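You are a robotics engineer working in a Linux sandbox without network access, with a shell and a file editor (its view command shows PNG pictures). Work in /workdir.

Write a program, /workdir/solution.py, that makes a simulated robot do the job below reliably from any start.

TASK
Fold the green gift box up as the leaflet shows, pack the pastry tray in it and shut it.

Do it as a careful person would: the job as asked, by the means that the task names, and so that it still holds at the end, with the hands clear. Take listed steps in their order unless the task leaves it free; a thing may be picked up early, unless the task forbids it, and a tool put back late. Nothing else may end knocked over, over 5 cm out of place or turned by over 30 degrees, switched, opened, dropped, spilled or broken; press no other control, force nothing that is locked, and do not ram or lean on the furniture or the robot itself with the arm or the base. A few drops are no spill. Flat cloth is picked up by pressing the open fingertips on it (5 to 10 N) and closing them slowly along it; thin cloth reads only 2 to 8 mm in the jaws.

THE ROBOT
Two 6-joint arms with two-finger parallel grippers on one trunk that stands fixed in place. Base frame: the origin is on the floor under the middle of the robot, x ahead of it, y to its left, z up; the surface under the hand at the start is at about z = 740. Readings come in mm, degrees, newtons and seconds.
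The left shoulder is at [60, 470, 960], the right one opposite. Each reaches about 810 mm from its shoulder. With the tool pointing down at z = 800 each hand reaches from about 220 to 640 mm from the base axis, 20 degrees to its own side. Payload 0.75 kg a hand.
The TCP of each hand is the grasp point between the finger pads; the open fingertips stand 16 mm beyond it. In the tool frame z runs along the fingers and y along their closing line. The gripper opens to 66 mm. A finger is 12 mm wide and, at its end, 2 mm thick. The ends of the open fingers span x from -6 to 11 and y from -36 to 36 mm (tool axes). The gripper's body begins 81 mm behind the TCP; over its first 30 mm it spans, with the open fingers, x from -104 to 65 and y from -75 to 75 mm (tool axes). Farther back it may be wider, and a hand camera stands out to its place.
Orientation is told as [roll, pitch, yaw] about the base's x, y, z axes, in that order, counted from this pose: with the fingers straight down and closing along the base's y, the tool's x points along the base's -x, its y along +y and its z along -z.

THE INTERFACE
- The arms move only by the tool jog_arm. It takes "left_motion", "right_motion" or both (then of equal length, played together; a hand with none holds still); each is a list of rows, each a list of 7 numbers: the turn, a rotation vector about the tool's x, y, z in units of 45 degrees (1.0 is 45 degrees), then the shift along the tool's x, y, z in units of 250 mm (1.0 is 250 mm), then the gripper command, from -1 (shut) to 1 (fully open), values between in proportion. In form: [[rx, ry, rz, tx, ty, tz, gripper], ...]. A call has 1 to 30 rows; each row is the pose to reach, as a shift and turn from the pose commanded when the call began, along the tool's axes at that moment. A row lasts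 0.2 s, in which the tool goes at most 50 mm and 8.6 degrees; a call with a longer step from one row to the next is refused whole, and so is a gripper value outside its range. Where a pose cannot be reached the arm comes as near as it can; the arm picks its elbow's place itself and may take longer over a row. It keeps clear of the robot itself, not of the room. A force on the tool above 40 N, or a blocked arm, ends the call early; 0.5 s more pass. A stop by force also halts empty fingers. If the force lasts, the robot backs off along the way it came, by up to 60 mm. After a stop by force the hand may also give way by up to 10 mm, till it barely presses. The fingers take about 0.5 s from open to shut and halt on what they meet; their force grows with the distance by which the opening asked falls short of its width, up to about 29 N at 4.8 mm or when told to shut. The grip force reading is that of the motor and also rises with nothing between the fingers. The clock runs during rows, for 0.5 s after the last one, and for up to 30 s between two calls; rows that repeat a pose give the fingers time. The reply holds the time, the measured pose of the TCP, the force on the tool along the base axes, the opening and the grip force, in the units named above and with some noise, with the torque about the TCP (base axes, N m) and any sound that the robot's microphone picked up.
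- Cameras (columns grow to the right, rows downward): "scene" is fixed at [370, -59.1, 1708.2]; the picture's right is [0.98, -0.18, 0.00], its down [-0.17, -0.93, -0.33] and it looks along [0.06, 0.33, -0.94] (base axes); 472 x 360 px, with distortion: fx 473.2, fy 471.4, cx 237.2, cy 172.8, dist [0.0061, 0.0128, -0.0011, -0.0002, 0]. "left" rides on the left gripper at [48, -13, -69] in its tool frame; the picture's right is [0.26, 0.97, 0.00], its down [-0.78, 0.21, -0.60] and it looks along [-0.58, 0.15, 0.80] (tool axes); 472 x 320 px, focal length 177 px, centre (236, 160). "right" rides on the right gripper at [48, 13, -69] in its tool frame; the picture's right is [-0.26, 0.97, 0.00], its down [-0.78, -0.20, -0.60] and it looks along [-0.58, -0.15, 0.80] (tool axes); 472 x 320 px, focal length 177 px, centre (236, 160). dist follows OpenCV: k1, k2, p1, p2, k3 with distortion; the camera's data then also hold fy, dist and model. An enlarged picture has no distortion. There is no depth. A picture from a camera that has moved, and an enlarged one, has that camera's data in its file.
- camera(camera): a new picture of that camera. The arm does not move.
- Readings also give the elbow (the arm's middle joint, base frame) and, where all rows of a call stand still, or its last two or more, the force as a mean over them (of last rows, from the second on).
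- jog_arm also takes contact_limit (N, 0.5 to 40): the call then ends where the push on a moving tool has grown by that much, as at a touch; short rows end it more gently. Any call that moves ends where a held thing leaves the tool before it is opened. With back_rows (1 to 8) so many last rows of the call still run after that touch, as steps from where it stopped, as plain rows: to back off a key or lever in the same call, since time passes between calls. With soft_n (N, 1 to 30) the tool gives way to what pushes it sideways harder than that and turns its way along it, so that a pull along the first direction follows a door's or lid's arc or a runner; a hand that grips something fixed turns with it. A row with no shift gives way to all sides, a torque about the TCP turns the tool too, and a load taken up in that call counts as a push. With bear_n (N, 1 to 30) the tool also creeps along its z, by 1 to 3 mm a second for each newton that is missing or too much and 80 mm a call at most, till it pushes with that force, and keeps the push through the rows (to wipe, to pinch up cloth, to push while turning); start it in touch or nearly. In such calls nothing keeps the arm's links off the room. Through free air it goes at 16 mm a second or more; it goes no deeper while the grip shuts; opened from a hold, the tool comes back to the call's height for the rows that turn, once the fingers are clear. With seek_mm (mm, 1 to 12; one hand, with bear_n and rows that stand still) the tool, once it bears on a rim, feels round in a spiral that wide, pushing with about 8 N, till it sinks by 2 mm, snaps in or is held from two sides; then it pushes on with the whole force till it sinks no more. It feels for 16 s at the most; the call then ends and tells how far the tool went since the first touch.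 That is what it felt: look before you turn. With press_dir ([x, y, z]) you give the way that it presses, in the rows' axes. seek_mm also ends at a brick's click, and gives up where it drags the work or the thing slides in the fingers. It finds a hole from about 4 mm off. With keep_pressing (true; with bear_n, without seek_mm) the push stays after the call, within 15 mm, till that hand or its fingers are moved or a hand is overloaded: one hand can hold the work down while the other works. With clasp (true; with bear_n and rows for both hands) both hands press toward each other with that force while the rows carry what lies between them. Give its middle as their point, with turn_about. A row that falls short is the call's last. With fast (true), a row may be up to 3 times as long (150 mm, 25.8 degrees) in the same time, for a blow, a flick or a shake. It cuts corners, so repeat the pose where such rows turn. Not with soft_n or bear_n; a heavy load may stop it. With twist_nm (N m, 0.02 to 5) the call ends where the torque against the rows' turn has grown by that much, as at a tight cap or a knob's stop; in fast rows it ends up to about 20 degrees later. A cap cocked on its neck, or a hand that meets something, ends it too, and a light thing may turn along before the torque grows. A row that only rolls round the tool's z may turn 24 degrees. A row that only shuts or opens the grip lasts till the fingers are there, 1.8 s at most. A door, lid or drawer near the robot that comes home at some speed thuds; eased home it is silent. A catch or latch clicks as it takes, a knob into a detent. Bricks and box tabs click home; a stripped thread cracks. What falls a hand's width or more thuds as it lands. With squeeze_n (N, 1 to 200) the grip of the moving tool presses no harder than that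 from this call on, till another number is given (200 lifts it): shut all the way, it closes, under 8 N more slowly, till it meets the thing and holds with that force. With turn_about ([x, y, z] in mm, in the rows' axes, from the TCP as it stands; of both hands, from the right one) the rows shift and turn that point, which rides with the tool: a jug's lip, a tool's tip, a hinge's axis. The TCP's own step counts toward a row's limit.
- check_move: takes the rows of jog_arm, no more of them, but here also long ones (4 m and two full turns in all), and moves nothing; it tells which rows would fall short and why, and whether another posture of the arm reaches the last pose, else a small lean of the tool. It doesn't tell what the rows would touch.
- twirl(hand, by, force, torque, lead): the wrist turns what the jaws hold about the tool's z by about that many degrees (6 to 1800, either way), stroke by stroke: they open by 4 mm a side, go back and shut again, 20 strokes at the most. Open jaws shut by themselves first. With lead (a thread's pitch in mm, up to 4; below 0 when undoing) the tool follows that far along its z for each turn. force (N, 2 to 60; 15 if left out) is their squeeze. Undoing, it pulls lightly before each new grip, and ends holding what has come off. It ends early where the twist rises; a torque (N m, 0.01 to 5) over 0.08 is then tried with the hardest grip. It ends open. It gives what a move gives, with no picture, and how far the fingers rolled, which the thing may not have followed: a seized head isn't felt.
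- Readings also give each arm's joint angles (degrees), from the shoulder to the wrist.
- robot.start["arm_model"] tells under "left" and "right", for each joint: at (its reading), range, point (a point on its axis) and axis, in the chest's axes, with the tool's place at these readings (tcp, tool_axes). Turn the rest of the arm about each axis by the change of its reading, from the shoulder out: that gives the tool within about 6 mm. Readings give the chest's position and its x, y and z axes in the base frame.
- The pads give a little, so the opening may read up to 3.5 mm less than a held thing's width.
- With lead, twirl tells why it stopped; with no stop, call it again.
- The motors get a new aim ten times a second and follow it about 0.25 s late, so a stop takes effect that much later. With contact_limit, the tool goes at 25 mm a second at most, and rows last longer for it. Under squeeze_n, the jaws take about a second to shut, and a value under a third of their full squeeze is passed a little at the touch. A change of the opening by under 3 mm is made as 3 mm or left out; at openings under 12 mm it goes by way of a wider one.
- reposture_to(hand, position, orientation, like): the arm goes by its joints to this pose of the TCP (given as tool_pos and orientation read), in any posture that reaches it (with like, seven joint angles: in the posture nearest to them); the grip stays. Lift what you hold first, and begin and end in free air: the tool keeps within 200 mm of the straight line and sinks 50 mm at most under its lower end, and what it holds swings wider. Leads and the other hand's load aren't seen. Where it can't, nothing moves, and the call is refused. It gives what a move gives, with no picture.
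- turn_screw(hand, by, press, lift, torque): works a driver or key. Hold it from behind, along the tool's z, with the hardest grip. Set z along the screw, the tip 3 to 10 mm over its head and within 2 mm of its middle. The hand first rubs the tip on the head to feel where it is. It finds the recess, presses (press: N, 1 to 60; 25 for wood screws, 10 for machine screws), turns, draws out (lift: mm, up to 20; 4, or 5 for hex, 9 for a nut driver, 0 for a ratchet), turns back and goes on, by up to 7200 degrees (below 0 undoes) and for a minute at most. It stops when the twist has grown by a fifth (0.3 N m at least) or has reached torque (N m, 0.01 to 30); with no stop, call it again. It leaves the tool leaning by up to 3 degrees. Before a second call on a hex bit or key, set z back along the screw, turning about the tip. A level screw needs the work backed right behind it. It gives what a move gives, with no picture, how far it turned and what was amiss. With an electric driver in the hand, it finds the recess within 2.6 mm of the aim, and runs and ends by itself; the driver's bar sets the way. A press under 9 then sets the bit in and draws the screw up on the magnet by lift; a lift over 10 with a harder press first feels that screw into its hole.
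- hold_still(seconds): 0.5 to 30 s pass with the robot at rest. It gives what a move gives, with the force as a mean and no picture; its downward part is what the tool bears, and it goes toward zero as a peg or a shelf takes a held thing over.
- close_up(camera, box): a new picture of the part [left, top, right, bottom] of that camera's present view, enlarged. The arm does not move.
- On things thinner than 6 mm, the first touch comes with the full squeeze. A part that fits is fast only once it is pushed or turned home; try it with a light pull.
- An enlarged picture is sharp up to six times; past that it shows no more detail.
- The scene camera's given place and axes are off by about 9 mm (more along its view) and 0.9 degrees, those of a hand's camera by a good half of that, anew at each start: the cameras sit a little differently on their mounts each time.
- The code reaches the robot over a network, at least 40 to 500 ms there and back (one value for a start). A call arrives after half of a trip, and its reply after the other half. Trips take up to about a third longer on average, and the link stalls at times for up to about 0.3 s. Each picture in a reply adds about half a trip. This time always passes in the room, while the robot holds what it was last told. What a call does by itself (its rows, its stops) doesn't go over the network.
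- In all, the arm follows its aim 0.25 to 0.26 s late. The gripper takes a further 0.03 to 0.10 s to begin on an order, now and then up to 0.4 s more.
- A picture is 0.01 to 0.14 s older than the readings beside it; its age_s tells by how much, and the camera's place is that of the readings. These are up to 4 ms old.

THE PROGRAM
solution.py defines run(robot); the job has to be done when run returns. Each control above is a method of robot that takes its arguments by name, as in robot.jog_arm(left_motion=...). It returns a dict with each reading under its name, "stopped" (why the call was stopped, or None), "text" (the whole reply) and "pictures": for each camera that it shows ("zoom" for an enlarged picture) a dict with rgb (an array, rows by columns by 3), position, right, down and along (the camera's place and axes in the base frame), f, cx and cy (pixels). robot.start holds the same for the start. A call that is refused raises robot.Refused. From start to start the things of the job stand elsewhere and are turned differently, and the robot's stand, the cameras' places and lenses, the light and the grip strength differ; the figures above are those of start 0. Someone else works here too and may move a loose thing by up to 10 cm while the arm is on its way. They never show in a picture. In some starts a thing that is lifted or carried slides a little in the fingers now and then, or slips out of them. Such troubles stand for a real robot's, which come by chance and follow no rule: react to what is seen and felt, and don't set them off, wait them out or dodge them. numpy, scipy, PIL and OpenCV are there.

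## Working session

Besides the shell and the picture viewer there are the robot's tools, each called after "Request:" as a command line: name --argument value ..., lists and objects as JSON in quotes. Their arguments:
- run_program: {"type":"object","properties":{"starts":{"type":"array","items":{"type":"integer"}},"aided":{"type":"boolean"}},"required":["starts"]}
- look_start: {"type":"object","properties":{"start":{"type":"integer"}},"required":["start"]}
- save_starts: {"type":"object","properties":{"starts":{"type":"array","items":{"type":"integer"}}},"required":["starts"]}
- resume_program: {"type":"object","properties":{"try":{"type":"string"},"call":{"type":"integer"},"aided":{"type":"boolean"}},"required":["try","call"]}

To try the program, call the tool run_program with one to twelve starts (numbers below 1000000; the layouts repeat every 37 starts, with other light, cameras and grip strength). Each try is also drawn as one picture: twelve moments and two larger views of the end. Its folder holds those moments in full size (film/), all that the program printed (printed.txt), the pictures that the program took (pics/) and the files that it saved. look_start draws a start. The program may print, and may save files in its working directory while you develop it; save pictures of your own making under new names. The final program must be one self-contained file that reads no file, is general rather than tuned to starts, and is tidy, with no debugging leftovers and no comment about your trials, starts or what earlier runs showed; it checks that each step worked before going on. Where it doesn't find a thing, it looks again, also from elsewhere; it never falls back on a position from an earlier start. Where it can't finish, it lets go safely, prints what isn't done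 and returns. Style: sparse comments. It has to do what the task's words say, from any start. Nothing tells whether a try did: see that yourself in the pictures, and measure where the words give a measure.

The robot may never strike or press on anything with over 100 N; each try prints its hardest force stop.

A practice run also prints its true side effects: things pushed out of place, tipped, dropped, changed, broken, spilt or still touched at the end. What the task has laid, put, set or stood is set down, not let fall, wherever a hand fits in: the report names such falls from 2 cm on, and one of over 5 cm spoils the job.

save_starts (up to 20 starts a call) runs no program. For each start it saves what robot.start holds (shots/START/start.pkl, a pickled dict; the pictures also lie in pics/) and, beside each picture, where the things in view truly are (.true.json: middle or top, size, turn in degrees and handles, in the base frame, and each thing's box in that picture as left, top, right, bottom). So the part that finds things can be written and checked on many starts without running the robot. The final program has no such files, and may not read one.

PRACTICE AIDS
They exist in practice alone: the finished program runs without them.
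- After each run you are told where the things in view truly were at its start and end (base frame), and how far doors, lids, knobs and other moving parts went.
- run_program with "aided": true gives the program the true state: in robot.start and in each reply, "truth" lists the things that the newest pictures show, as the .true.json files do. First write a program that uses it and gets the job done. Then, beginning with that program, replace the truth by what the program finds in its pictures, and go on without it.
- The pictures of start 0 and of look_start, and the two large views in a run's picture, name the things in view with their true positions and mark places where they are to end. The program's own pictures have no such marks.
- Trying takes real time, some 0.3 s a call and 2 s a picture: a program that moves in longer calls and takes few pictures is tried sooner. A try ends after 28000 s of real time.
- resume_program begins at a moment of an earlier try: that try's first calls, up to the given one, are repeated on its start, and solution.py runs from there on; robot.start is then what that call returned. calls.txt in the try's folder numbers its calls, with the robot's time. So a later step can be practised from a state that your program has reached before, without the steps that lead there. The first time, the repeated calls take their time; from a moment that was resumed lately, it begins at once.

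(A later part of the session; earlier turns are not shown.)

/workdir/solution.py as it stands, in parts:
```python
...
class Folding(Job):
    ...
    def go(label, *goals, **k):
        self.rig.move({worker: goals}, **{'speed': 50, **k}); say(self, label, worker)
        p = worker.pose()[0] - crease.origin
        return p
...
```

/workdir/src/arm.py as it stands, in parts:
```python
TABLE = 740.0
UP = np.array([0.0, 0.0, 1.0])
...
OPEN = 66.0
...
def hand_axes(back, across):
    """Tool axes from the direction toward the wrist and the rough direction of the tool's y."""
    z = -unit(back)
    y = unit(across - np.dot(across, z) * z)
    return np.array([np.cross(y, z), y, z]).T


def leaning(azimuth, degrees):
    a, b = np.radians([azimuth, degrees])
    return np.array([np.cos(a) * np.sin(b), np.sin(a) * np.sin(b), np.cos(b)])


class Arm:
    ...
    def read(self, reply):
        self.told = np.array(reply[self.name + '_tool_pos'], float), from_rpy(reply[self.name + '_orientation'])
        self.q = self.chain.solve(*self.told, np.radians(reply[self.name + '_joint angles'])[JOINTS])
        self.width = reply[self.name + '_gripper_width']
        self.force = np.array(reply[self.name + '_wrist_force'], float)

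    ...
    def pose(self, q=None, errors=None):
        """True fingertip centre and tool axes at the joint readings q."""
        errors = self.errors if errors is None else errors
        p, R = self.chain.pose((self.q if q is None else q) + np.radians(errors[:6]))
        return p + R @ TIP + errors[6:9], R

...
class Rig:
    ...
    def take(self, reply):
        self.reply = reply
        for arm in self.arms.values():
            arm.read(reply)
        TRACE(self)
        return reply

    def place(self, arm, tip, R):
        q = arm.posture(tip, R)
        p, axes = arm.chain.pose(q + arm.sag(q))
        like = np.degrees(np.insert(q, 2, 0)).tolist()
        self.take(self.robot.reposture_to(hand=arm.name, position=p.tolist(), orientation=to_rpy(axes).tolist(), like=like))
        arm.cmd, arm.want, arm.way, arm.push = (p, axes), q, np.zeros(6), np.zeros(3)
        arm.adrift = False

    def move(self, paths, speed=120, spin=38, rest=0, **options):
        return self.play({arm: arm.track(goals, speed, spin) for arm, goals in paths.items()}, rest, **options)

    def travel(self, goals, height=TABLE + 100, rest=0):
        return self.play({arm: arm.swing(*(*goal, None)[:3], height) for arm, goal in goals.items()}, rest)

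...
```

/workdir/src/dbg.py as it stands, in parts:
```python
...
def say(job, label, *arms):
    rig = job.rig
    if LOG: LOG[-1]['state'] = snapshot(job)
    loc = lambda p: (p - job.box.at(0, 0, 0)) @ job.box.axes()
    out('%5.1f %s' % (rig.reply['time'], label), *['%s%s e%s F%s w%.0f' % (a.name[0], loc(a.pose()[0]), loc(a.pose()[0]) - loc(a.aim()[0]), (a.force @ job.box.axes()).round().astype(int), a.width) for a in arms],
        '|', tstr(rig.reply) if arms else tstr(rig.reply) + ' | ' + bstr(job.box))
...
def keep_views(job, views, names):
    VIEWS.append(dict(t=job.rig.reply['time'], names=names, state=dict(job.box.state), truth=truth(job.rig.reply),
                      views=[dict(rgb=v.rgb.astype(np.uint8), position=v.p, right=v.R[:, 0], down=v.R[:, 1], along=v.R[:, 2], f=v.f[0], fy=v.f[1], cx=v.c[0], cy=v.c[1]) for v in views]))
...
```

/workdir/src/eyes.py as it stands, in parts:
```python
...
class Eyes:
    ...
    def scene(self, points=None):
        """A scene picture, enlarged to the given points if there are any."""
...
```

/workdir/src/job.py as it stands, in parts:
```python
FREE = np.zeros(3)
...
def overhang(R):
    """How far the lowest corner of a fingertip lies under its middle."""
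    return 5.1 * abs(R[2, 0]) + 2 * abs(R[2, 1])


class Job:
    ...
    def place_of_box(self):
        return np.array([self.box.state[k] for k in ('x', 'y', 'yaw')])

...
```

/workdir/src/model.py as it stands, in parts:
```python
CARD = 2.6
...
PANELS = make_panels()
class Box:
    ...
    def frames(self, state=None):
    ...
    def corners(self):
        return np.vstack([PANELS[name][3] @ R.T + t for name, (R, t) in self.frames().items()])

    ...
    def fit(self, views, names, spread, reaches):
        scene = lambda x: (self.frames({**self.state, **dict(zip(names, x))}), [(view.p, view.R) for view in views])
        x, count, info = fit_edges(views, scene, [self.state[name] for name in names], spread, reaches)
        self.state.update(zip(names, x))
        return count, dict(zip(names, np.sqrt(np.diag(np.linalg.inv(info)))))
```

```bash
cd /workdir && cat src/eyes.py src/see.py; cat res.py lg
```

```text
def find_flat(view):
    """Place and heading of the flat blank in a scene picture, or None."""
    cell = 4.0
    x, y = np.meshgrid(np.arange(-150, 950, cell), np.arange(-700, 800, cell), indexing='ij')
    pixels = view.project(np.dstack([x, y, np.full_like(x, TABLE)]))
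    green, light = view.sample(view.green, pixels), view.sample(view.light, pixels)
    lit = light > 0.4 * np.percentile(view.light, 80)
    votes = (view.holds(pixels, 0) * np.where(green > 0.1, 1.0, -1.0 * lit)).astype(np.float32)
    best = 0, None
    for yaw in range(0, 360, 5):
        shape = np.zeros((151, 151), np.uint8)
        for _, _, _, corners in PANELS.values():
            cv2.fillPoly(shape, [np.round((corners @ turn(UP, yaw).T)[:, 1::-1] / cell + 75).astype(np.int32)], 1)
        shape = 2.0 * shape - cv2.dilate(shape, np.ones((11, 11)))
        score = cv2.matchTemplate(votes, shape.astype(np.float32), cv2.TM_CCORR) / np.abs(shape).sum()
        i, j = np.unravel_index(score.argmax(), score.shape)
        if score[i, j] > max(best[0], 0.4):
            best = score[i, j], (x[i + 75, j + 75], y[i + 75, j + 75], (yaw + 180) % 360 - 180)
    return best[1]


def nudged(pose, x):
    return pose[0] + x[:3], rot(np.radians(x[3:6])) @ pose[1]


def sight_blank(view, box, spread, reach):
    """Pose of a camera in the frame of the flat blank and the root of its information, or None."""
    frames, best = box.frames(), (None, 60, None)
    for guess in np.vstack([np.zeros(6), np.random.default_rng(0).normal(0, 0.45, (6 * (reach > 12), 6)) * spread]):
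        reaches = [r for r in (24, 16, 10, 6, 4, 3, 3) if r <= reach]
        fit = fit_edges([view], lambda x: (frames, [nudged((view.p, view.R), x)]), guess, spread, reaches)
        best = max(best, fit, key=lambda fit: fit[1])
    if best[0] is None:
        return None
    (p, R), (axes, origin) = nudged((view.p, view.R), best[0]), frames['base']
    cover = np.linalg.inv(best[2]) + np.diag([0.4] * 3 + [0.08] * 3) ** 2
    return axes.T @ (p - origin), axes.T @ R, np.linalg.cholesky(np.linalg.inv(cover)).T


class Eyes:
    """The three cameras, calibrated together with the arms on the flat blank."""

    ARM_SPREAD = np.array([1.5, 1.5, 1.5, 2.5, 2.5, 2.5, 3, 3, 2, 5, 5, 7, 0.5, 0.5, 0.5])
    SCENE_SPREAD = np.array([7, 7, 12, 0.8, 0.8, 0.8])

    def __init__(self, rig):
        self.rig, self.robot = rig, rig.robot
        self.nominal = View(rig.robot.start['pictures']['scene'])
        self.errors = np.zeros(6)
        self.sightings, self.places, self.fingers = [], [], []
        self.told_mounts = {}
        for name, arm in rig.arms.items():
            view, (p, R) = View(rig.robot.start['pictures'][name]), arm.told
            self.told_mounts[name] = R.T @ (view.p - p), R.T @ view.R

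    def scene(self, points=None):
        """A scene picture, enlarged to the given points if there are any."""
        if points is None:
            view = View(self.robot.camera(camera='scene')['pictures']['scene'])
        else:
            pixels = self.nominal.project(points, nudged((self.nominal.p, self.nominal.R), self.errors))
            middle = (pixels.min(0) + pixels.max(0)) / 2
            half = self.nominal.size / 2 * np.clip(((np.ptp(pixels, axis=0) + 20) / self.nominal.size).max(), 0.2, 1)
            middle = np.clip(middle, half, self.nominal.size - half)
            view = View(self.robot.close_up(camera='scene', box=np.r_[middle - half, middle + half].tolist())['pictures']['zoom'])
        view.p, view.R = nudged((self.nominal.p, self.nominal.R), self.errors)
        return view

    def hand(self, arm):
        view = View(self.robot.camera(camera=arm.name)['pictures'][arm.name])
        offset, axes = self.told_mounts[arm.name]
        R = view.R @ axes.T
        arm.q = arm.chain.solve(view.p - R @ offset, R, arm.q)
        view.p, view.R = arm.eye()
        return view

    def find_blank(self):
        place = find_flat(self.scene())
        if place is None:
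            raise Failed('the flat box is not in sight')
        return Box(*place, TABLE)

    def survey(self, box, arms):
        """Sight the flat blank with the scene camera and these hands, and refit the calibration and its place."""
        sure = len(self.places) >= 2
        view = self.scene(box.corners())
        box.fit([view], ['x', 'y', 'yaw'], [20, 20, 6], [16, 10, 6, 4])
        sighting = sight_blank(view, box, 1.5 * self.SCENE_SPREAD, 6)
        if sighting is None:
            return False
        self.sightings.append((len(self.places), None, None, *sighting))
        for arm in arms:
            view = self.hand(arm)
            sighting = sight_blank(view, box, np.repeat([7, 2.0] if sure else [20, 5.0], 3), 16 if sure else 24)
            if sighting is not None:
                self.sightings.append((len(self.places), arm, arm.q, *sighting))
            for sign in (1, -1):
                corners = finger_corners(view, arm.name, arm.width, sign) if arm.width > 60 else None
                if corners is not None:
                    self.fingers.append((arm, finger_points(arm.width, sign)[1:3], (corners - view.c) / view.f))
        self.places.append([box.state[k] for k in ('x', 'y', 'yaw')])
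        self.calibrate()
        box.state.update(zip(('x', 'y', 'yaw'), self.places[-1]))
        return True

    def calibrate(self):
        arms = list(self.rig.arms.values())
        spread = np.r_[self.ARM_SPREAD, self.ARM_SPREAD, self.SCENE_SPREAD]

        def misses(x):
            errors, places, out = dict(zip(arms, x[:30].reshape(2, 15))), x[36:].reshape(-1, 3), [x[:36] / spread]
            for index, arm, q, p, R, weight in self.sightings:
                eye, axes = arm.eye(q, errors[arm]) if arm else nudged((self.nominal.p, self.nominal.R), x[30:36])
                heading = turn(UP, places[index, 2])
                origin = np.r_[places[index, :2], TABLE + CARD / 2]
                out.append(weight @ np.r_[origin + heading @ p - eye, np.degrees(rotvec(heading @ R @ axes.T))])
            mounts = {arm: arm.mount(errors[arm]) for arm in arms}
            for arm, points, rays in self.fingers:
                local = (points - mounts[arm][0]) @ mounts[arm][1]
                out.append(((local[:, :2] / local[:, 2:] - rays) / 0.008).ravel())
            return np.concatenate(out)

        x = np.r_[arms[0].errors, arms[1].errors, self.errors, np.ravel(self.places)]
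        x = least_squares(misses, x, loss='soft_l1', f_scale=2, x_scale='jac', max_nfev=20).x
        arms[0].errors, arms[1].errors, self.errors, self.places = x[:15], x[15:30], x[30:36], x[36:].reshape(-1, 3).tolist()
        self.misfit = misses(x)
PIXEL = 0.5


class View:
    """A picture and its pinhole camera."""

    def __init__(self, picture):
        self.rgb = np.asarray(picture['rgb'], np.float32)
        self.p = np.array(picture['position'], float)
        self.R = Rotation.from_matrix(np.array([picture[k] for k in ('right', 'down', 'along')]).T).as_matrix()
        self.f = np.array([picture['f'], picture.get('fy', picture['f'])])
        self.c = np.array([picture['cx'], picture['cy']])
        red, green, _ = cv2.GaussianBlur(self.rgb, (0, 0), 0.6).transpose(2, 0, 1)
        pale = (red > 0.6 * np.percentile(red, 98)) & (red > 0.85 * green) & (red < 1.5 * green)
        if pale.mean() > 0.02:
            red = red * np.median(green[pale] / red[pale]) * 1.1
        self.tint, self.light = green - red, green + red
        self.green = self.tint / (self.light + 12)
        self.size = np.array(self.tint.shape[::-1])

    def project(self, points, pose=None):
        p, R = pose or (self.p, self.R)
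        local = (np.asarray(points) - p) @ R
        return self.c + self.f * local[..., :2] / np.maximum(local[..., 2:], 5)

    def on_plane(self, pixels, z):
        rays = (np.asarray(pixels, float) - self.c) / self.f @ self.R.T[:2] + self.R[:, 2]
        return self.p + rays * (z - self.p[2]) / rays[..., 2:]

    def sample(self, image, pixels):
        pixels = np.asarray(pixels, np.float32) - PIXEL
        return cv2.remap(image, pixels[..., 0], pixels[..., 1], cv2.INTER_LINEAR, borderMode=cv2.BORDER_REPLICATE)

    def holds(self, pixels, margin=3):
        return ((pixels > margin) & (pixels < self.size - margin)).all(-1)

    def edges(self, pixels, normals, reach):
        """How far along each normal the green card gives way to the lighter table, and where it does at all."""
        steps = np.arange(-reach - 4, reach + 4.1, 0.5)
        line = pixels[:, None] + steps[:, None] * normals[:, None]
        green, tint, light = (self.sample(image, line) for image in (self.green, self.tint, self.light))
        inner, outer = slice(0, -12), slice(12, None)
        drop = tint[:, 4:-8] - tint[:, 8:-4]
        fine = (green[:, inner] > 0.12) & (green[:, outer] < 0.06) & (light[:, outer] > 1.1 * light[:, inner])
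        fine &= self.holds(line[:, inner], 1) & self.holds(line[:, outer], 1)
        score = np.where(fine, drop, 0) / (1 + (steps[6:-6] / reach) ** 2)
        best = score.argmax(1)
        rows = np.arange(len(pixels))[:, None]
        window = tint[rows, best[:, None] + np.arange(13)]
        share = np.clip((window - window[:, -1:]) / np.maximum(window[:, :1] - window[:, -1:], 1), 0, 1)
        return steps[best] + 0.5 * (share.sum(1) - 0.5), score.max(1) > 0


def make_samples(spacing=4):
    samples = []
    for index, (_, _, _, outline) in enumerate(PANELS.values()):
        for a, b in zip(outline, np.roll(outline, -1, 0)):
            count = max(1, round(np.linalg.norm(b - a) / spacing))
            samples += [(index, *(a + (b - a) * (k + 0.5) / count), *unit(b - a)) for k in range(count)]
    samples = np.array(samples)
    return samples[:, 0].astype(int), samples[:, 1:4], samples[:, 4:]


OWNER, RIM, RUN = make_samples()


def rim_points(frames, eye):
    """The rim samples and their directions, on the face of each panel that the eye sees."""
    R, t = (np.array(part)[OWNER] for part in zip(*frames.values()))
    points = np.einsum('nij,nj->ni', R, RIM) + t
    face = np.clip(8 * (R[:, :, 2] * (eye - points)).sum(1) / np.linalg.norm(eye - points, axis=1), -1, 1)
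    return points + CARD / 2 * face[:, None] * R[:, :, 2], np.einsum('nij,nj->ni', R, RUN)


def silhouette(view, frames, pose=None):
    mask = np.zeros(view.tint.shape, np.uint8)
    eye, axes = pose or (view.p, view.R)
    for name, (R, t) in frames.items():
        corners = PANELS[name][3] @ R.T + t
        corners += CARD / 2 * R[:, 2] * np.sign(R[:, 2] @ (eye - corners[0]))
        depth = (corners - eye) @ axes[:, 2] - 8
        kept = []
        for a, b, da, db in zip(corners, np.roll(corners, -1, 0), depth, np.roll(depth, -1)):
            kept += [a] * int(da > 0) + [a + (b - a) * da / (da - db or 1)] * int(da * db < 0)
        if kept:
            cv2.fillPoly(mask, [np.round((view.project(kept, pose) - PIXEL) * 16).astype(np.int32)], 1, shift=4)
    return mask


def outline(view, frames, pose=None):
    """Indices, pixels and outward normals of the rim samples that lie on the silhouette."""
    eye, axes = pose or (view.p, view.R)
    points, runs = rim_points(frames, eye)
    pixels = view.project(points, pose)
    normals = (view.project(points + 0.1 * runs, pose) - pixels) @ [[0, 1], [-1, 0]]
    normals /= np.linalg.norm(normals, axis=1, keepdims=True) + 1e-9
    mask = silhouette(view, frames, pose)
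    near, far = (view.sample(mask, pixels[:, None] + np.array([k, 2 * k])[:, None] * normals[:, None]) for k in (1.8, -1.8))
    normals[near[:, 0] > far[:, 0]] *= -1
    keep = (near[:, 0] != far[:, 0]) & (np.minimum(near[:, 1], far[:, 1]) == 0) & view.holds(pixels)
    keep &= (points - eye) @ axes[:, 2] > 20
    return np.flatnonzero(keep), pixels[keep], normals[keep]


def fit_edges(views, scene, x, spread, reaches):
    """Fit x so that scene(x), which gives the panel frames and a pose for each view, meets the seen edges."""
    x0, x, spread = np.array(x, float), np.array(x, float), np.array(spread, float)
    for reach in reaches:
        frames, poses = scene(x)
        found = []
        for view, pose in zip(views, poses):
            index, pixels, normals = outline(view, frames, pose)
            gap, seen = view.edges(pixels, normals, reach) if len(index) else (np.zeros(0), np.zeros(0, bool))
            found.append((index[seen], (pixels + gap[:, None] * normals)[seen], normals[seen]))

        def misses(x):
            frames, poses = scene(x)
            return np.concatenate([((view.project(rim_points(frames, pose[0])[0][index], pose) - pixels) * normals).sum(1)
                                   for view, pose, (index, pixels, normals) in zip(views, poses, found)])

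        miss = misses(x)
        J = np.array([(misses(x + 0.01 * d) - miss) / 0.01 for d in np.diag(spread)]).T
        step, noise = np.zeros(len(x)), max(0.5, reach / 5)
        for scale in (3 * noise, 1.5 * noise, noise, noise):
            weight = 1 / (1 + ((miss + J @ step) / scale) ** 2) ** 2 / (3 * noise) ** 2
            info = J.T @ (weight[:, None] * J) + np.eye(len(x))
            step = -np.linalg.solve(info, J.T @ (weight * miss) + (x - x0) / spread)
        x = x + step * spread
    return x, int((np.abs(miss + J @ step) < 1.2).sum()), info / np.outer(spread, spread)
import sys,pickle,glob,base64,zlib
run=glob.glob(f'runs/{sys.argv[1]}*')[0]; D=pickle.load(open(run+'/log.pkl','rb'))
t=float(sys.argv[2]) if len(sys.argv)>2 else 1e9
l=[x for x in D['log'] if x['r']['time']<=t+0.05][-1]
l=dict(l,start=D['start'],scene=D['scene'])
open('src/state.py','w').write('STATE = %r\n'%base64.b64encode(zlib.compress(pickle.dumps(l))))
print(run,l['r']['time'],[x[:60] for x in open(run+'/calls.txt') if abs(float(x.split()[1])-l['r']['time'])<0.3])
#!/bin/bash
cd /workdir; for d in $(ls -d runs/* | tail -${1:-1}); do echo "== $d"; sed -E 's/ tray [-0-9,]+ y[-0-9]+ t[0-9]+//' $d/log.txt | cut -c1-230 | tail -${2:-70}; done
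```

```bash
cd /workdir && cat > src/fold1.py <<'E'
WALL, LID, TUCK = 55.0, 99.7, 48.7


class Crease:
    """A crease: a point on it, the way in which its panel lies when flat and the way in which it folds."""

    def __init__(self, origin, out, up):
        self.origin, self.out, self.up = origin, out, up

    def along(self, angle):
        return np.cos(np.radians(angle)) * self.out + np.sin(np.radians(angle)) * self.up

    def at(self, radius, angle, under=0.0):
        return self.origin + radius * self.along(angle) - under * self.along(angle + 90)

    def angle_of(self, place, under=0.0):
        out, up = np.array([self.out, self.up]) @ (place - self.origin)
        return (np.degrees(np.arctan2(up, out) + under / np.hypot(out, up)) + 90) % 360 - 90

    def hand(self, lean):
        """Tool axes that lean outward and close across a level crease."""
        return hand_axes(self.along(90 - lean), self.along(-lean) * np.sign(self.out[1]))

    def finger(self, place, lean, width=OPEN):
        """The goal that brings the inner edge of the outer fingertip to the place."""
        return place - width / 2 * self.along(-lean), self.hand(lean), width


class Walls(Job):
    def crease(self, name, across=0):
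        """The crease of that panel, this far along it from the box's middle line."""
        parent, at, axis, _ = PANELS[name]
        R, t = self.box.frames()[parent]
        return Crease(t + R @ (at + across * np.abs(axis)), R @ np.cross(UP, axis), R[:, 2])

    def look(self, names, spread, arms, scene=True):
        views = [self.eyes.hand(arm) for arm in arms] + ([self.eyes.scene(self.box.corners())] if scene else [])
        keep_views(self, views, names)
        count, doubt = self.box.fit(views, ['x', 'y', 'yaw'] + names, [8, 8, 3] + [spread] * len(names), [16, 10, 6, 4, 3])
        say(self, 'look %d %s' % (count, np.array(list(doubt.values()))))

    def hold(self, holder, spot, R, worker, goal, height=TABLE + 60):
        """Press the holder's fingertips on the base while the worker takes its place."""
        tip = self.box.at(*spot, CARD)
        self.rig.travel({holder: (tip + 15 * UP, R, 0), worker: goal}, height)
        self.rig.move({holder: [(tip + overhang(R) * UP,), (None, None, None, -14 * UP)]}, speed=40)
        say(self, 'holding', holder)

    def unhold(self, holder):
        tip, R = holder.aim()
        self.rig.move({holder: [(None, None, None, FREE), (tip - 70 * R[:, 2],)]})

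    def pry(self, worker, crease, length, angle=40):
        """Slide a finger along the table against the flat panel's edge and lift the edge by friction."""
        edge = lambda a, gap=0: crease.finger(crease.at(length + gap, a, 0.9), 10 - max(0, a - 15) / 2)
        force = lambda a, lift: -8 * crease.along(a) + lift * crease.along(a + 90)
        self.rig.move({worker: [edge(8, 6)]})
        self.rig.move({worker: [edge(0, 4), (None, None, None, -10 * UP), (*edge(0), force(0, -3), 0.8)]}, speed=30)
        say(self, 'bearing', worker)
        self.rig.move({worker: [(*edge(0), force(0, 0), 0.3), (*edge(3), force(3, 1), 0.6)]
                       + [(*edge(a), force(a, 3)) for a in np.linspace(10, angle, 4)]}, speed=80, rest=1)
        say(self, 'pried', worker)
        self.rig.move({worker: [(*edge(angle - 10, 14), FREE)]})
        say(self, 'let go', worker)

    def overbend(self, arm, goal, angle_of, target):
        """Fold on till the hand's place tells the target angle, and wait there for the crease to set."""
        aim = target
        for _ in range(4):
            self.rig.move({arm: [goal(aim)]}, speed=30, rest=3)
            short = target - angle_of()
            say(self, 'over %.0f %.0f' % (aim, angle_of()), arm)
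            if short < 1.5:
                break
            aim += min(short, 6)
        self.rig.take(self.robot.hold_still(seconds=4))
        say(self, 'held %.0f' % angle_of(), arm)

    def raise_front(self):
        worker, holder = self.right, self.left
        crease = self.crease('front', -28)
        self.hold(holder, (16, -28), crease.hand(-33), worker, crease.finger(crease.at(62, 0) + 25 * UP, 10))
        self.pry(worker, crease, WALL)
        self.box.state['front'] = 12
        self.rig.move({worker: [(crease.at(75, 25), crease.hand(40), 0)]}, rest=1)
        self.look(['front'], 10, [worker, holder])
        self.fold_front()

    def fold_front(self):
        worker, holder = self.right, self.left
        crease = self.crease('front', -28)
        goal = lambda a: (crease.at(np.interp(a, [20, 70], [52, 44]), a, 3.3), None, None,
                          np.interp(a, [0, 20, 130, 148], [1, 3, 5, 9]) * crease.along(a + 90))
        self.rig.move({worker: [(crease.at(64, 0) + UP, crease.hand(40)), (crease.at(52, 0),)]}, speed=40)
        self.rig.move({worker: [goal(a) for a in np.linspace(8, 135, 9)]}, speed=60)
        self.overbend(worker, goal, lambda: crease.angle_of(worker.pose()[0], 3.3), 149)
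        self.rig.move({worker: [goal(130), goal(110), (goal(85)[0], None, None, FREE), (crease.at(110, 45),)]}, speed=80, rest=1)
        self.box.state.update({'front': 87, 'left front ear': -10, 'right front ear': -10})
        self.look(['front', 'left front ear', 'right front ear'], 10, [worker, holder])
        self.unhold(holder)

    def raise_back(self):
        worker, holder = self.left, self.right
        crease = self.crease('tuck')
        self.hold(holder, (-8, 0), crease.hand(-20), worker, crease.finger(crease.at(56, 0) + 25 * UP, 10), TABLE + 75)
        self.pry(worker, crease, TUCK)
        self.box.state['tuck'] = 12
        self.rig.move({worker: [crease.finger(crease.at(70, 25), 50, 40)]}, rest=1)
        self.look(['tuck'], 10, [worker])
        self.fold_back()

    def fold_back(self):
        worker, holder = self.left, self.right
        back, tuck = self.crease('back'), self.crease('tuck')
        on_lid = lambda wall, lid, depth: back.at(WALL, wall) + depth * back.along(lid)
        self.rig.move({worker: [tuck.finger(tuck.at(TUCK + 9, 0) + UP, 50, 40), tuck.finger(tuck.at(TUCK - 6, 0) + UP / 2, 50, 40)]}, speed=40)
        say(self, 'under', worker)
        lift = [on_lid(wall, lid, LID) + (TUCK - depth) * back.along(flap) - 2 * UP
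                for wall, lid, flap, depth in [(0, 0, 14, 8), (6, 11, 27, 12), (14, 25, 42, 20), (23, 40, 55, 38)]]
        self.rig.move({worker: [back.finger(place, 50, 40) for place in lift + [on_lid(23, 40, 84) - 2 * UP]]}, speed=60)
        say(self, 'deep', worker)
        self.rig.move({worker: [(on_lid(23, 40, 84), None, 0)]}, speed=40, rest=2)
        say(self, 'pinched', worker)

        def goal(wall):
            lid = np.interp(wall, [23, 90, 145], [40, 55, 65])
            return on_lid(wall, lid, 84), back.hand(90 - lid), 0, -np.interp(wall, [23, 70, 130, 148], [1, 5, 5, 9]) * back.along(lid)

        for part in ([35, 50, 65], [80, 95], [110, 125, 135]):
            self.rig.move({worker: [goal(a) for a in part]}, speed=50)
            say(self, 'fold', worker)
        self.overbend(worker, goal, lambda: back.angle_of(worker.pose()[0] + 84 * worker.pose()[1][:, 2]), 147)
        self.rig.move({worker: [goal(130), goal(110), (on_lid(88, 45, 84), back.hand(45), 0, FREE)]}, speed=60, rest=1)
        say(self, 'eased', worker)
        self.rig.move({worker: [(None, None, 40), (on_lid(88, 45, 175),)]}, speed=90, rest=1)
        say(self, 'off', worker)
        self.box.state.update({'back': 88, 'lid': -44, 'left back ear': -10, 'right back ear': -10})
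        self.look(['back', 'lid', 'tuck', 'left back ear', 'right back ear'], 10, [worker, holder])
        self.unhold(holder)
E
cat > src/fold9.py <<'E'
class Folding(Walls):
    pass
E
cat > src/e.py <<'E'
def script(job):
    job.look(['front'], 10, [job.right, job.left])
    job.fold_front()
    job.raise_back()
E
cat mk.sh; ./mk.sh state e; python3 -c "import solution"; rm -f log.txt
```

```text
#!/bin/bash
cd /workdir; for f in kin model see fing arm eyes tray job $(ls src | grep -o '^fold[a-z0-9]*') dbg "$@"; do cat src/$f.py; echo; echo; done > solution.py; python3 -m py_compile solution.py
```

Request:
resume_program --try "runs/024_start3" --call 58 --aided true

```text
start 3: the program ran to its end; ended at 148 s after 36 calls; force stops 0; side effects: none; picture: runs/027_start3/film.png
truly, at the start (base frame, mm): green gift box middle [316.0, 35.0, 741.0], turned -95.0 degrees; pastry tray middle [406.0, -260.0, 754.0], turned -105.0 degrees; green gift box inside top [320.0, 35.0, 743.0], turned -95.0 degrees; green gift box left outer wall middle [326.0, 151.0, 741.0], turned to -0.0 degrees (shut 90.0, open 0.0); green gift box left back ear middle [403.0, 136.0, 741.0], turned to 0.0 degrees (shut 90.0, open 0.0); green gift box left wall top middle [329.0, 182.0, 741.0], turned to -0.0 degrees (shut 90.0, open 0.0); green gift box back wall middle [395.0, 29.0, 741.0], turned to -0.0 degrees (shut 90.0, open 0.0); green gift box left front ear middle [248.0, 149.0, 741.0], turned to -0.0 degrees (shut 90.0, open 0.0); green gift box left inner wall middle [331.0, 212.0, 741.0], turned to -0.0 degrees (shut 90.0, open 0.0); green gift box front wall middle [238.0, 42.0, 741.0], turned to 0.0 degrees (shut 90.0, open 0.0); green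 gift box left lid wing middle [481.0, 118.0, 741.0], turned to 0.0 degrees (shut 90.0, open 0.0); green gift box lid middle [472.0, 22.0, 741.0], turned to -0.0 degrees (shut 90.0, open 0.0); green gift box right outer wall middle [306.0, -80.0, 741.0], turned to -0.0 degrees (shut 90.0, open 0.0); green gift box right back ear middle [384.0, -78.0, 741.0], turned to 0.0 degrees (shut 90.0, open 0.0); green gift box right front ear middle [230.0, -65.0, 741.0], turned to -0.0 degrees (shut 90.0, open 0.0); green gift box right wall top middle [303.0, -111.0, 741.0], turned to -0.0 degrees (shut 90.0, open 0.0)
truly, at the end (base frame, mm): green gift box middle [362.0, 10.0, 741.0], turned -2.0 degrees; pastry tray middle [486.0, -326.0, 754.0], turned -90.0 degrees; green gift box inside top [362.0, 14.0, 743.0], turned -2.0 degrees; green gift box front wall middle [360.0, -44.0, 769.0], turned to 85.4 degrees (shut 90.0, open 0.0); green gift box right front ear middle [467.0, -52.0, 767.0], turned to -12.0 degrees (shut 90.0, open 0.0); green gift box left front ear middle [253.0, -45.0, 767.0], turned to -12.0 degrees (shut 90.0, open 0.0); green gift box back wall middle [365.0, 89.0, 742.0], turned to 0.1 degrees (shut 90.0, open 0.0); green gift box right outer wall middle [478.0, 5.0, 742.0], turned to 0.1 degrees (shut 90.0, open 0.0); green gift box left outer wall middle [246.0, 14.0, 742.0], turned to 0.7 degrees (shut 90.0, open 0.0); green gift box right wall top middle [509.0, 4.0, 742.0], turned to -0.1 degrees (shut 90.0, open 0.0); green gift box left wall top middle [215.0, 15.0, 742.0], turned to 0.0 degrees (shut 90.0, open 0.0); green gift box right back ear middle [472.0, 83.0, 742.0], turned to 0.4 degrees (shut 90.0, open 0.0); green gift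 box left back ear middle [258.0, 91.0, 742.0], turned to 0.3 degrees (shut 90.0, open 0.0); green gift box lid middle [368.0, 166.0, 742.0], turned to -0.1 degrees (shut 90.0, open 0.0); green gift box tuck flap middle [371.0, 240.0, 742.0], turned to 1.3 degrees (shut 90.0, open 0.0); green gift box right inner wall middle [539.0, 3.0, 742.0], turned to 0.0 degrees (shut 90.0, open 0.0)
truly, parts that move: green gift box left outer wall turns from 90 (shut) to 0 (open) degrees: -0 at the start, -0 to 1 on the way, 0.7 at the end; green gift box left back ear turns from 90 (shut) to 0 (open) degrees: 0 at the start, 0 to 0.4 on the way, 0.3 at the end; green gift box left wall top turns from 90 (shut) to 0 (open) degrees: -0 at the start, -0 to -0 on the way, 0 at the end; green gift box back wall turns from 90 (shut) to 0 (open) degrees: -0 at the start, -0 to 3.5 on the way, 0.1 at the end; green gift box left front ear turns from 90 (shut) to 0 (open) degrees: -0 at the start, -27.9 to 0.2 on the way, -12 at the end; green gift box left inner wall turns from 90 (shut) to 0 (open) degrees: -0 at the start, -0 to -0 on the way, -0 at the end; green gift box front wall turns from 90 (shut) to 0 (open) degrees: 0 at the start, 0 to 146.8 on the way, 85.4 at the end; green gift box left lid wing turns from 90 (shut) to 0 (open) degrees: 0 at the start, 0 to 0.2 on the way, 0.2 at the end
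```

```bash
cd /workdir && ./lg
```

```text
== runs/027_start3
 92.4 look 398 [0.3 0.2 0.1 0.3] | box 360,13,741 y88 t0 F=11 | est 355.5,10.0 y88.2 F=12
 98.7 over 149 147 r[-15.2 -29.4  29. ] e[ 0.3 -1.4  2.2] F[-11   5  10] w0 | box 361,14,741 y89 t0 RFe=-18 LFe=-18 F=143
100.2 over 151 149 r[-14.2 -29.4  27.6] e[ 0.4 -1.4  2.2] F[-12   4  12] w0 | box 361,14,741 y89 t0 RFe=-25 LFe=-25 F=146
104.7 held 150 r[-13.7 -29.5  26.7] e[ 0.9 -1.5  1.3] F[-11   3  10] w0 | box 361,14,741 y89 t0 RFe=-28 LFe=-28 F=147
107.5 look 397 [0.3 0.2 0.1 0.5 1.1 2.5] | box 361,14,741 y89 t0 RFe=-12 LFe=-12 F=86 | est 356.1,10.4 y88.4 F=86 LFe=-13 RFe=-10
114.0 holding r[-8.5  2.7  2.3] e[-0.5  2.7 -1. ] F[ 0 -2 13] w0 | box 361,13,741 y89 t0 RFe=-12 LFe=-12 F=86
117.1 bearing l[220.6   0.4   5.5] e[-1.8  0.4 -0.6] F[14  8  6] w65 | box 361,12,741 y89 t0 RFe=-12 LFe=-12 F=86
119.3 pried l[214.   -4.1  28.7] e[ 2.9 -4.1 -1.8] F[17  7  3] w66 | box 362,8,741 y88 t0 Lo=1 RFe=-12 LFe=-12 F=85 B=4 lid=6 tuck=1
120.5 let go l[227.8  -0.1  33.1] e[-0.2 -0.1 -0.2] F[-5 -6 -4] w64 | box 362,8,741 y88 t0 Lo=1 RFe=-12 LFe=-12 F=85 tuck=1
122.7 look 365 [0.3 0.2 0.1 0.7] | box 362,8,741 y88 t0 Lo=1 RFe=-12 LFe=-12 F=85 tuck=1 | est 357.0,5.0 y87.8 F=86 tuck=1 LFe=-13 RFe=-10
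124.7 under l[241.8  -3.1  17.4] e[ 5.8 -3.1  0.3] F[5 6 4] w40 | box 362,8,741 y88 t0 Lo=1 RFe=-12 LFe=-12 F=85 tuck=1
127.7 deep l[154.3  -0.4  91.1] e[ 0.7 -0.4  1. ] F[2 6 4] w40 | box 362,8,741 y88 t0 Lo=1 RFe=-12 LFe=-12 F=85 tuck=1
129.2 pinched l[166.4   0.4  77.2] e[-0.1  0.4  0.4] F[-2 -1  4] w0 | box 362,8,741 y88 t0 Lo=1 RFe=-12 LFe=-12 F=85 tuck=1
131.0 fold l[125.8   3.8 112.6] e[-3.6  3.8 -2.4] F[ 1  1 -5] w0 | box 362,8,741 y88 t0 Lo=1 RFe=-12 LFe=-12 F=85 tuck=1
132.4 fold l[ 91.4   5.6 122.3] e[-2.4  5.6 -3.4] F[6 6 0] w0 | box 362,8,741 y88 t0 Lo=1 RFe=-12 LFe=-12 F=85
134.0 fold l[ 48.4   5.9 110.6] e[-2.1  5.9 -4.6] F[6 6 1] w0 | box 362,8,741 y88 t0 Lo=1 RFe=-12 LFe=-12 F=85
135.7 over 147 155 l[38.8  8.1 99.5] e[-2.1  8.1 -7.8] F[8 7 1] w0 | box 362,8,741 y88 t0 Lo=1 RFe=-12 LFe=-12 F=85
140.3 held 155 l[38.   7.9 99.8] e[-2.9  7.9 -7.5] F[6 5 1] w0 | box 362,8,741 y88 t0 Lo=1 RFe=-12 LFe=-12 F=85
142.5 eased l[112.3   0.9 114.1] e[-0.5  0.9 -1.6] F[-4 -6 -3] w0 | box 362,8,741 y88 t0 Lo=1 RFe=-12 LFe=-12 F=85
145.2 off l[176.7   0.5 179.3] e[-0.5  0.5 -0.8] F[-4 -6 -3] w40 | box 362,8,741 y88 t0 Lo=1 RFe=-12 LFe=-12 F=85
145.2 look 227 [0.5 0.2 0.1 2.5 4.7 7.9 3.4 5.7] | box 362,8,741 y88 t0 Lo=1 RFe=-12 LFe=-12 F=85 | est 357.1,4.9 y87.7 F=86 B=87 lid=-42 LFe=-13 LBe=-16 RFe=-10 RBe=-9
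```

```bash
cd /workdir && python3 - <<'E'
s=open('src/fold1.py').read()
a=s.index("    def pry("); b=s.index("    def overbend(")
s=s[:a]+'''    def follow(self, holder):
        """Move the box's place along with the fingertips that hold it."""
        spot = holder.pose()[0][:2]
        self.box.state['x'], self.box.state['y'] = self.place_of_box()[:2] + spot - self.held_at
        self.held_at = spot

    def pry(self, worker, crease, length, onward):
        """Slide a finger along the table against the flat panel's edge, lift the edge by friction and go on."""
        edge = lambda height, gap=0: crease.finger(crease.at(length + gap, 0, 0.9 - height), 10)
        self.rig.move({worker: [edge(8, 6)]})
        self.rig.move({worker: [edge(0, 4), (None, None, None, -10 * UP), (*edge(0), -8 * crease.out - 3 * UP, 0.8)]}, speed=30)
        say(self, 'bearing', worker)
        self.rig.move({worker: [(*edge(0), -8 * crease.out, 0.3), (*edge(3), -8 * crease.out + UP / 2, 0.6)] + onward}, speed=80, rest=1)
        say(self, 'pried', worker)

'''+s[b:]
s=s.replace("        say(self, 'holding', holder)\n","        self.held_at = holder.pose()[0][:2]\n        say(self, 'holding', holder)\n")
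s=s.replace("""        self.pry(worker, crease, WALL)
""","""        edge = lambda a, gap=0: crease.finger(crease.at(WALL + gap, a, 0.9), 10)
        self.pry(worker, crease, WALL, [(*edge(a), 3 * crease.along(a + 90) - 8 * crease.along(a)) for a in (10, 20, 30, 40)])
        self.rig.move({worker: [(*edge(30, 14), FREE)]})
""")
a=s.index("        self.pry(worker, crease, TUCK)"); b=s.index("        say(self, 'deep'")
s=s[:a]+'''        back = self.crease('back')
        on_lid = lambda wall, lid, depth: back.at(WALL, wall) + depth * back.along(lid)
        under = lambda wall, lid, depth, lean, force: (
            *back.finger(on_lid(wall, lid, LID + TUCK - depth) - UP, lean), UP - force * back.along(lid))
        self.pry(worker, crease, TUCK, [under(2, 5, 0, 10, 8), under(4, 11, 0, 12, 7)])
        for g in (10, 22, 2, 25, 5), (17, 32, 10, 40, 3), (23, 40, 30, 50, 1):
            self.rig.move({worker: [under(*g)]}, speed=80)
            say(self, 'lift', worker, holder)
        self.follow(holder)
        back = self.crease('back')
        self.rig.move({worker: [under(23, 40, 64, 50, 0)]}, speed=60)
'''+s[b:]
open('src/fold1.py','w').write(s)
E
cat > src/e.py <<'E'
def script(job):
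    job.raise_back()
E
python3 res.py 027 109.5; grep -n "" runs/027_start3/calls.txt | sed -n '66,76p' | cut -c1-80; ./mk.sh state e
```

```text
runs/027_start3 107.5 ['67 107.5 s jog_arm\n', '68 107.6 s camera\n', '69 107.6 s camera\n', '70 107.7 s close_up\n']
66:66 104.7 s hold_still
67:67 107.5 s jog_arm
68:68 107.6 s camera
69:69 107.6 s camera
70:70 107.7 s close_up
71:71 110.0 s jog_arm
72:72 112.0 s jog_arm
73:73 114.0 s jog_arm
74:74 114.8 s jog_arm
75:75 117.1 s jog_arm
76:76 119.3 s jog_arm
```

```bash
cd /workdir && python3 res.py 027 110.0 && ./mk.sh state e
```

```text
runs/027_start3 110.0 ['71 110.0 s jog_arm\n']
```

Request:
resume_program --try "runs/027_start3" --call 71 --aided true

```text
start 3: the program ran to its end; ended at 145 s after 21 calls; force stops 0; side effects: none; picture: runs/028_start3/film.png
truly, at the start (base frame, mm): green gift box middle [316.0, 35.0, 741.0], turned -95.0 degrees; pastry tray middle [406.0, -260.0, 754.0], turned -105.0 degrees; green gift box inside top [320.0, 35.0, 743.0], turned -95.0 degrees; green gift box left outer wall middle [326.0, 151.0, 741.0], turned to -0.0 degrees (shut 90.0, open 0.0); green gift box left back ear middle [403.0, 136.0, 741.0], turned to 0.0 degrees (shut 90.0, open 0.0); green gift box left wall top middle [329.0, 182.0, 741.0], turned to -0.0 degrees (shut 90.0, open 0.0); green gift box back wall middle [395.0, 29.0, 741.0], turned to -0.0 degrees (shut 90.0, open 0.0); green gift box left front ear middle [248.0, 149.0, 741.0], turned to -0.0 degrees (shut 90.0, open 0.0); green gift box left inner wall middle [331.0, 212.0, 741.0], turned to -0.0 degrees (shut 90.0, open 0.0); green gift box front wall middle [238.0, 42.0, 741.0], turned to 0.0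 degrees (shut 90.0, open 0.0); green gift box left lid wing middle [481.0, 118.0, 741.0], turned to 0.0 degrees (shut 90.0, open 0.0); green gift box lid middle [472.0, 22.0, 741.0], turned to -0.0 degrees (shut 90.0, open 0.0); green gift box right outer wall middle [306.0, -80.0, 741.0], turned to -0.0 degrees (shut 90.0, open 0.0); green gift box right back ear middle [384.0, -78.0, 741.0], turned to 0.0 degrees (shut 90.0, open 0.0); green gift box right front ear middle [230.0, -65.0, 741.0], turned to -0.0 degrees (shut 90.0, open 0.0); green gift box right wall top middle [303.0, -111.0, 741.0], turned to -0.0 degrees (shut 90.0, open 0.0)
truly, at the end (base frame, mm): green gift box middle [362.0, 11.0, 741.0], turned -2.0 degrees; pastry tray middle [486.0, -326.0, 754.0], turned -90.0 degrees; green gift box inside top [362.0, 15.0, 743.0], turned -2.0 degrees; green gift box front wall middle [360.0, -43.0, 769.0], turned to 85.5 degrees (shut 90.0, open 0.0); green gift box right front ear middle [467.0, -51.0, 767.0], turned to -12.0 degrees (shut 90.0, open 0.0); green gift box left front ear middle [253.0, -44.0, 767.0], turned to -12.0 degrees (shut 90.0, open 0.0); green gift box back wall middle [364.0, 90.0, 742.0], turned to 0.3 degrees (shut 90.0, open 0.0); green gift box right outer wall middle [478.0, 7.0, 742.0], turned to 0.0 degrees (shut 90.0, open 0.0); green gift box left outer wall middle [246.0, 14.0, 742.0], turned to 0.6 degrees (shut 90.0, open 0.0); green gift box right wall top middle [509.0, 6.0, 742.0], turned to -0.1 degrees (shut 90.0, open 0.0); green gift box left wall top middle [215.0, 15.0, 742.0], turned to -0.0 degrees (shut 90.0, open 0.0); green gift box right back ear middle [471.0, 85.0, 742.0], turned to 0.4 degrees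 (shut 90.0, open 0.0); green gift box left back ear middle [257.0, 92.0, 742.0], turned to 0.4 degrees (shut 90.0, open 0.0); green gift box lid middle [367.0, 167.0, 742.0], turned to -0.4 degrees (shut 90.0, open 0.0); green gift box tuck flap middle [369.0, 241.0, 742.0], turned to 0.8 degrees (shut 90.0, open 0.0); green gift box right inner wall middle [538.0, 5.0, 742.0], turned to 0.1 degrees (shut 90.0, open 0.0)
truly, parts that move: green gift box left outer wall turns from 90 (shut) to 0 (open) degrees: -0 at the start, -0 to 0.7 on the way, 0.6 at the end; green gift box left back ear turns from 90 (shut) to 0 (open) degrees: 0 at the start, 0 to 0.4 on the way, 0.4 at the end; green gift box left wall top turns from 90 (shut) to 0 (open) degrees: -0 at the start, -0 to -0 on the way, -0 at the end; green gift box back wall turns from 90 (shut) to 0 (open) degrees: -0 at the start, -0 to 5 on the way, 0.3 at the end; green gift box left front ear turns from 90 (shut) to 0 (open) degrees: -0 at the start, -27.9 to 0.2 on the way, -12 at the end; green gift box left inner wall turns from 90 (shut) to 0 (open) degrees: -0 at the start, -0 to -0 on the way, 0 at the end; green gift box front wall turns from 90 (shut) to 0 (open) degrees: 0 at the start, 0 to 146.8 on the way, 85.5 at the end; green gift box left lid wing turns from 90 (shut) to 0 (open) degrees: 0 at the start, 0 to 0.2 on the way, 0.2 at the end
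```

```bash
cd /workdir && ./lg
```

```text
== runs/028_start3
114.0 holding r[-8.4  1.6  2.4] e[-0.4  1.6 -0.9] F[-1  0 14] w0 | box 361,13,741 y89 t0 RFe=-12 LFe=-12 F=86
117.2 bearing l[221.    0.3   5.7] e[-1.4  0.3 -0.4] F[13  8  6] w65 | box 361,12,741 y89 t0 RFe=-12 LFe=-12 F=86
119.3 pried l[216.5  -2.2  40.5] e[-3.3 -2.2  1.2] F[ 1 -8 -3] w65 | box 361,10,741 y88 t0 Lo=1 RFe=-12 LFe=-12 F=86 B=5 lid=6 tuck=1
120.5 lift l[207.7   1.   78.7] e[-3.8  1.   0. ] F[-3 -7 -4] w64 r[-10.6   1.9   2.2] e[-2.6  1.9 -1.1] F[-1  0 16] w0 | box 361,10,741 y88 t0 Lo=1 RFe=-12 LFe=-12 F=86 tuck=1
121.7 lift l[191.7   2.5 110.9] e[-4.5  2.5 -0. ] F[-4 -7 -3] w64 r[-10.6   1.9   2.2] e[-2.6  1.9 -1.1] F[-2 -1 16] w0 | box 361,10,741 y88 t0 Lo=1 RFe=-12 LFe=-12 F=86 tuck=1
122.7 lift l[169.2   1.7 123.2] e[-2.4  1.7 -0. ] F[-2 -1  3] w64 r[-10.6   1.9   2.2] e[-2.6  1.9 -1.1] F[-2  1 16] w0 | box 361,10,741 y88 t0 Lo=1 RFe=-12 LFe=-12 F=86 tuck=1
123.8 deep l[145.   -0.8 102.9] e[-0.6 -0.8  1.6] F[4 5 4] w64 | box 361,10,741 y88 t0 Lo=1 RFe=-12 LFe=-12 F=86 tuck=1
125.8 pinched l[165.3   0.8  78.4] e[-1.2  0.8  1.6] F[ 0 -2  2] w0 | box 361,10,741 y88 t0 Lo=1 RFe=-12 LFe=-12 F=86 tuck=1
127.6 fold l[127.    3.5 111.8] e[-2.4  3.5 -3.1] F[ 1  0 -6] w0 | box 361,10,741 y88 t0 Lo=1 RFe=-12 LFe=-12 F=86 tuck=1
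128.9 fold l[ 91.3   4.3 121.9] e[-2.5  4.3 -3.7] F[7 7 0] w0 | box 361,10,741 y88 t0 Lo=1 RFe=-12 LFe=-12 F=86
130.5 fold l[ 48.5   6.2 110.2] e[-2.   6.2 -4.9] F[8 6 0] w0 | box 361,10,741 y88 t0 Lo=1 RFe=-12 LFe=-12 F=86
132.3 over 147 155 l[38.7  8.5 99.8] e[-2.2  8.5 -7.6] F[8 7 1] w0 | box 361,10,741 y88 t0 Lo=1 RFe=-12 LFe=-12 F=86
136.9 held 155 l[ 37.9   8.2 100.2] e[-3.   8.2 -7.2] F[6 5 2] w0 | box 361,10,741 y88 t0 Lo=1 RFe=-12 LFe=-12 F=86
139.0 eased l[112.2   1.5 114.5] e[-0.6  1.5 -1.2] F[-4 -4 -2] w0 | box 361,10,741 y88 t0 Lo=1 RFe=-12 LFe=-12 F=86
141.8 off l[176.4   0.4 179.8] e[-0.7  0.4 -0.2] F[-5 -7 -4] w40 | box 361,10,741 y88 t0 Lo=1 RFe=-12 LFe=-12 F=86
141.8 look 227 [0.5 0.2 0.1 2.5 4.6 8.  3.4 5.7] | box 361,10,741 y88 t0 Lo=1 RFe=-12 LFe=-12 F=86 | est 356.7,6.7 y88.1 F=86 B=87 lid=-41 tuck=1 LFe=-13 LBe=-15 RFe=-10 RBe=-9
```

```bash
cd /workdir
python3 - <<'E'
s=open('src/fold1.py').read()
a=s.index("    def follow("); b=s.index("    def overbend(")
s=s[:a]+'''    def pry(self, worker, crease, length, angle=40):
        """Slide a finger along the table against the flat panel's edge, lift the edge by friction and let go."""
        edge = lambda a, gap=0: crease.finger(crease.at(length + gap, a, 0.9), 10)
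        force = lambda a, lift: -8 * crease.along(a) + lift * crease.along(a + 90)
        self.rig.move({worker: [edge(8, 6)]})
        self.rig.move({worker: [edge(0, 4), (None, None, None, -10 * UP), (*edge(0), force(0, -3), 0.8)]}, speed=30)
        say(self, 'bearing', worker)
        self.rig.move({worker: [(*edge(0), force(0, 0), 0.3), (*edge(3), force(3, 1), 0.6)]
                       + [(*edge(a), force(a, 3)) for a in np.linspace(10, angle, 4)]}, speed=80, rest=1)
        say(self, 'pried', worker)
        self.rig.move({worker: [(*edge(angle - 10, 14), FREE)]})

'''+s[b:]
s=s.replace("        self.held_at = holder.pose()[0][:2]\n","")
a=s.index("        edge = lambda a, gap=0: crease.finger(crease.at(WALL + gap"); b=s.index("        self.box.state['front'] = 12")
s=s[:a]+"        self.pry(worker, crease, WALL)\n"+s[b:]
a=s.index("    def raise_back("); b=s.index("        say(self, 'deep'")
s=s[:a]+'''    def raise_back(self):
        worker, holder = self.left, self.right
        crease = self.crease('tuck')
        R = hand_axes(leaning(-112, 40), Y)
        self.hold(holder, (150, 0), R, worker, crease.finger(crease.at(56, 0) + 25 * UP, 10), TABLE + 75)
        self.pry(worker, crease, TUCK)
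        self.box.state['tuck'] = 12
        self.rig.move({worker: [crease.finger(crease.at(70, 25), 50, 40)]}, rest=1)
        self.unhold(holder)
        self.hold(holder, (-8, 0), crease.hand(-20), worker, worker.aim(), TABLE + 20)
        self.look(['tuck'], 10, [worker])
        self.fold_back()

    def fold_back(self):
        worker, holder = self.left, self.right
        back, tuck = self.crease('back'), self.crease('tuck')
        on_lid = lambda wall, lid, depth: back.at(WALL, wall) + depth * back.along(lid)
        self.rig.move({worker: [tuck.finger(tuck.at(TUCK + 9, 0) + UP, 50, 40), tuck.finger(tuck.at(TUCK - 6, 0) + UP / 2, 50, 40)]}, speed=40)
        say(self, 'under', worker)
        lift = [on_lid(wall, lid, LID) + (TUCK - depth) * back.along(flap) - 2 * UP
                for wall, lid, flap, depth in [(0, 0, 14, 8), (6, 11, 27, 12), (14, 25, 42, 20), (23, 40, 55, 38)]]
        self.rig.move({worker: [back.finger(place, 50, 40) for place in lift + [on_lid(23, 40, 84) - 2 * UP]]}, speed=60)
'''+s[b:]
open('src/fold1.py','w').write(s)
E
./mk.sh state e
```

```text
(no output)
```

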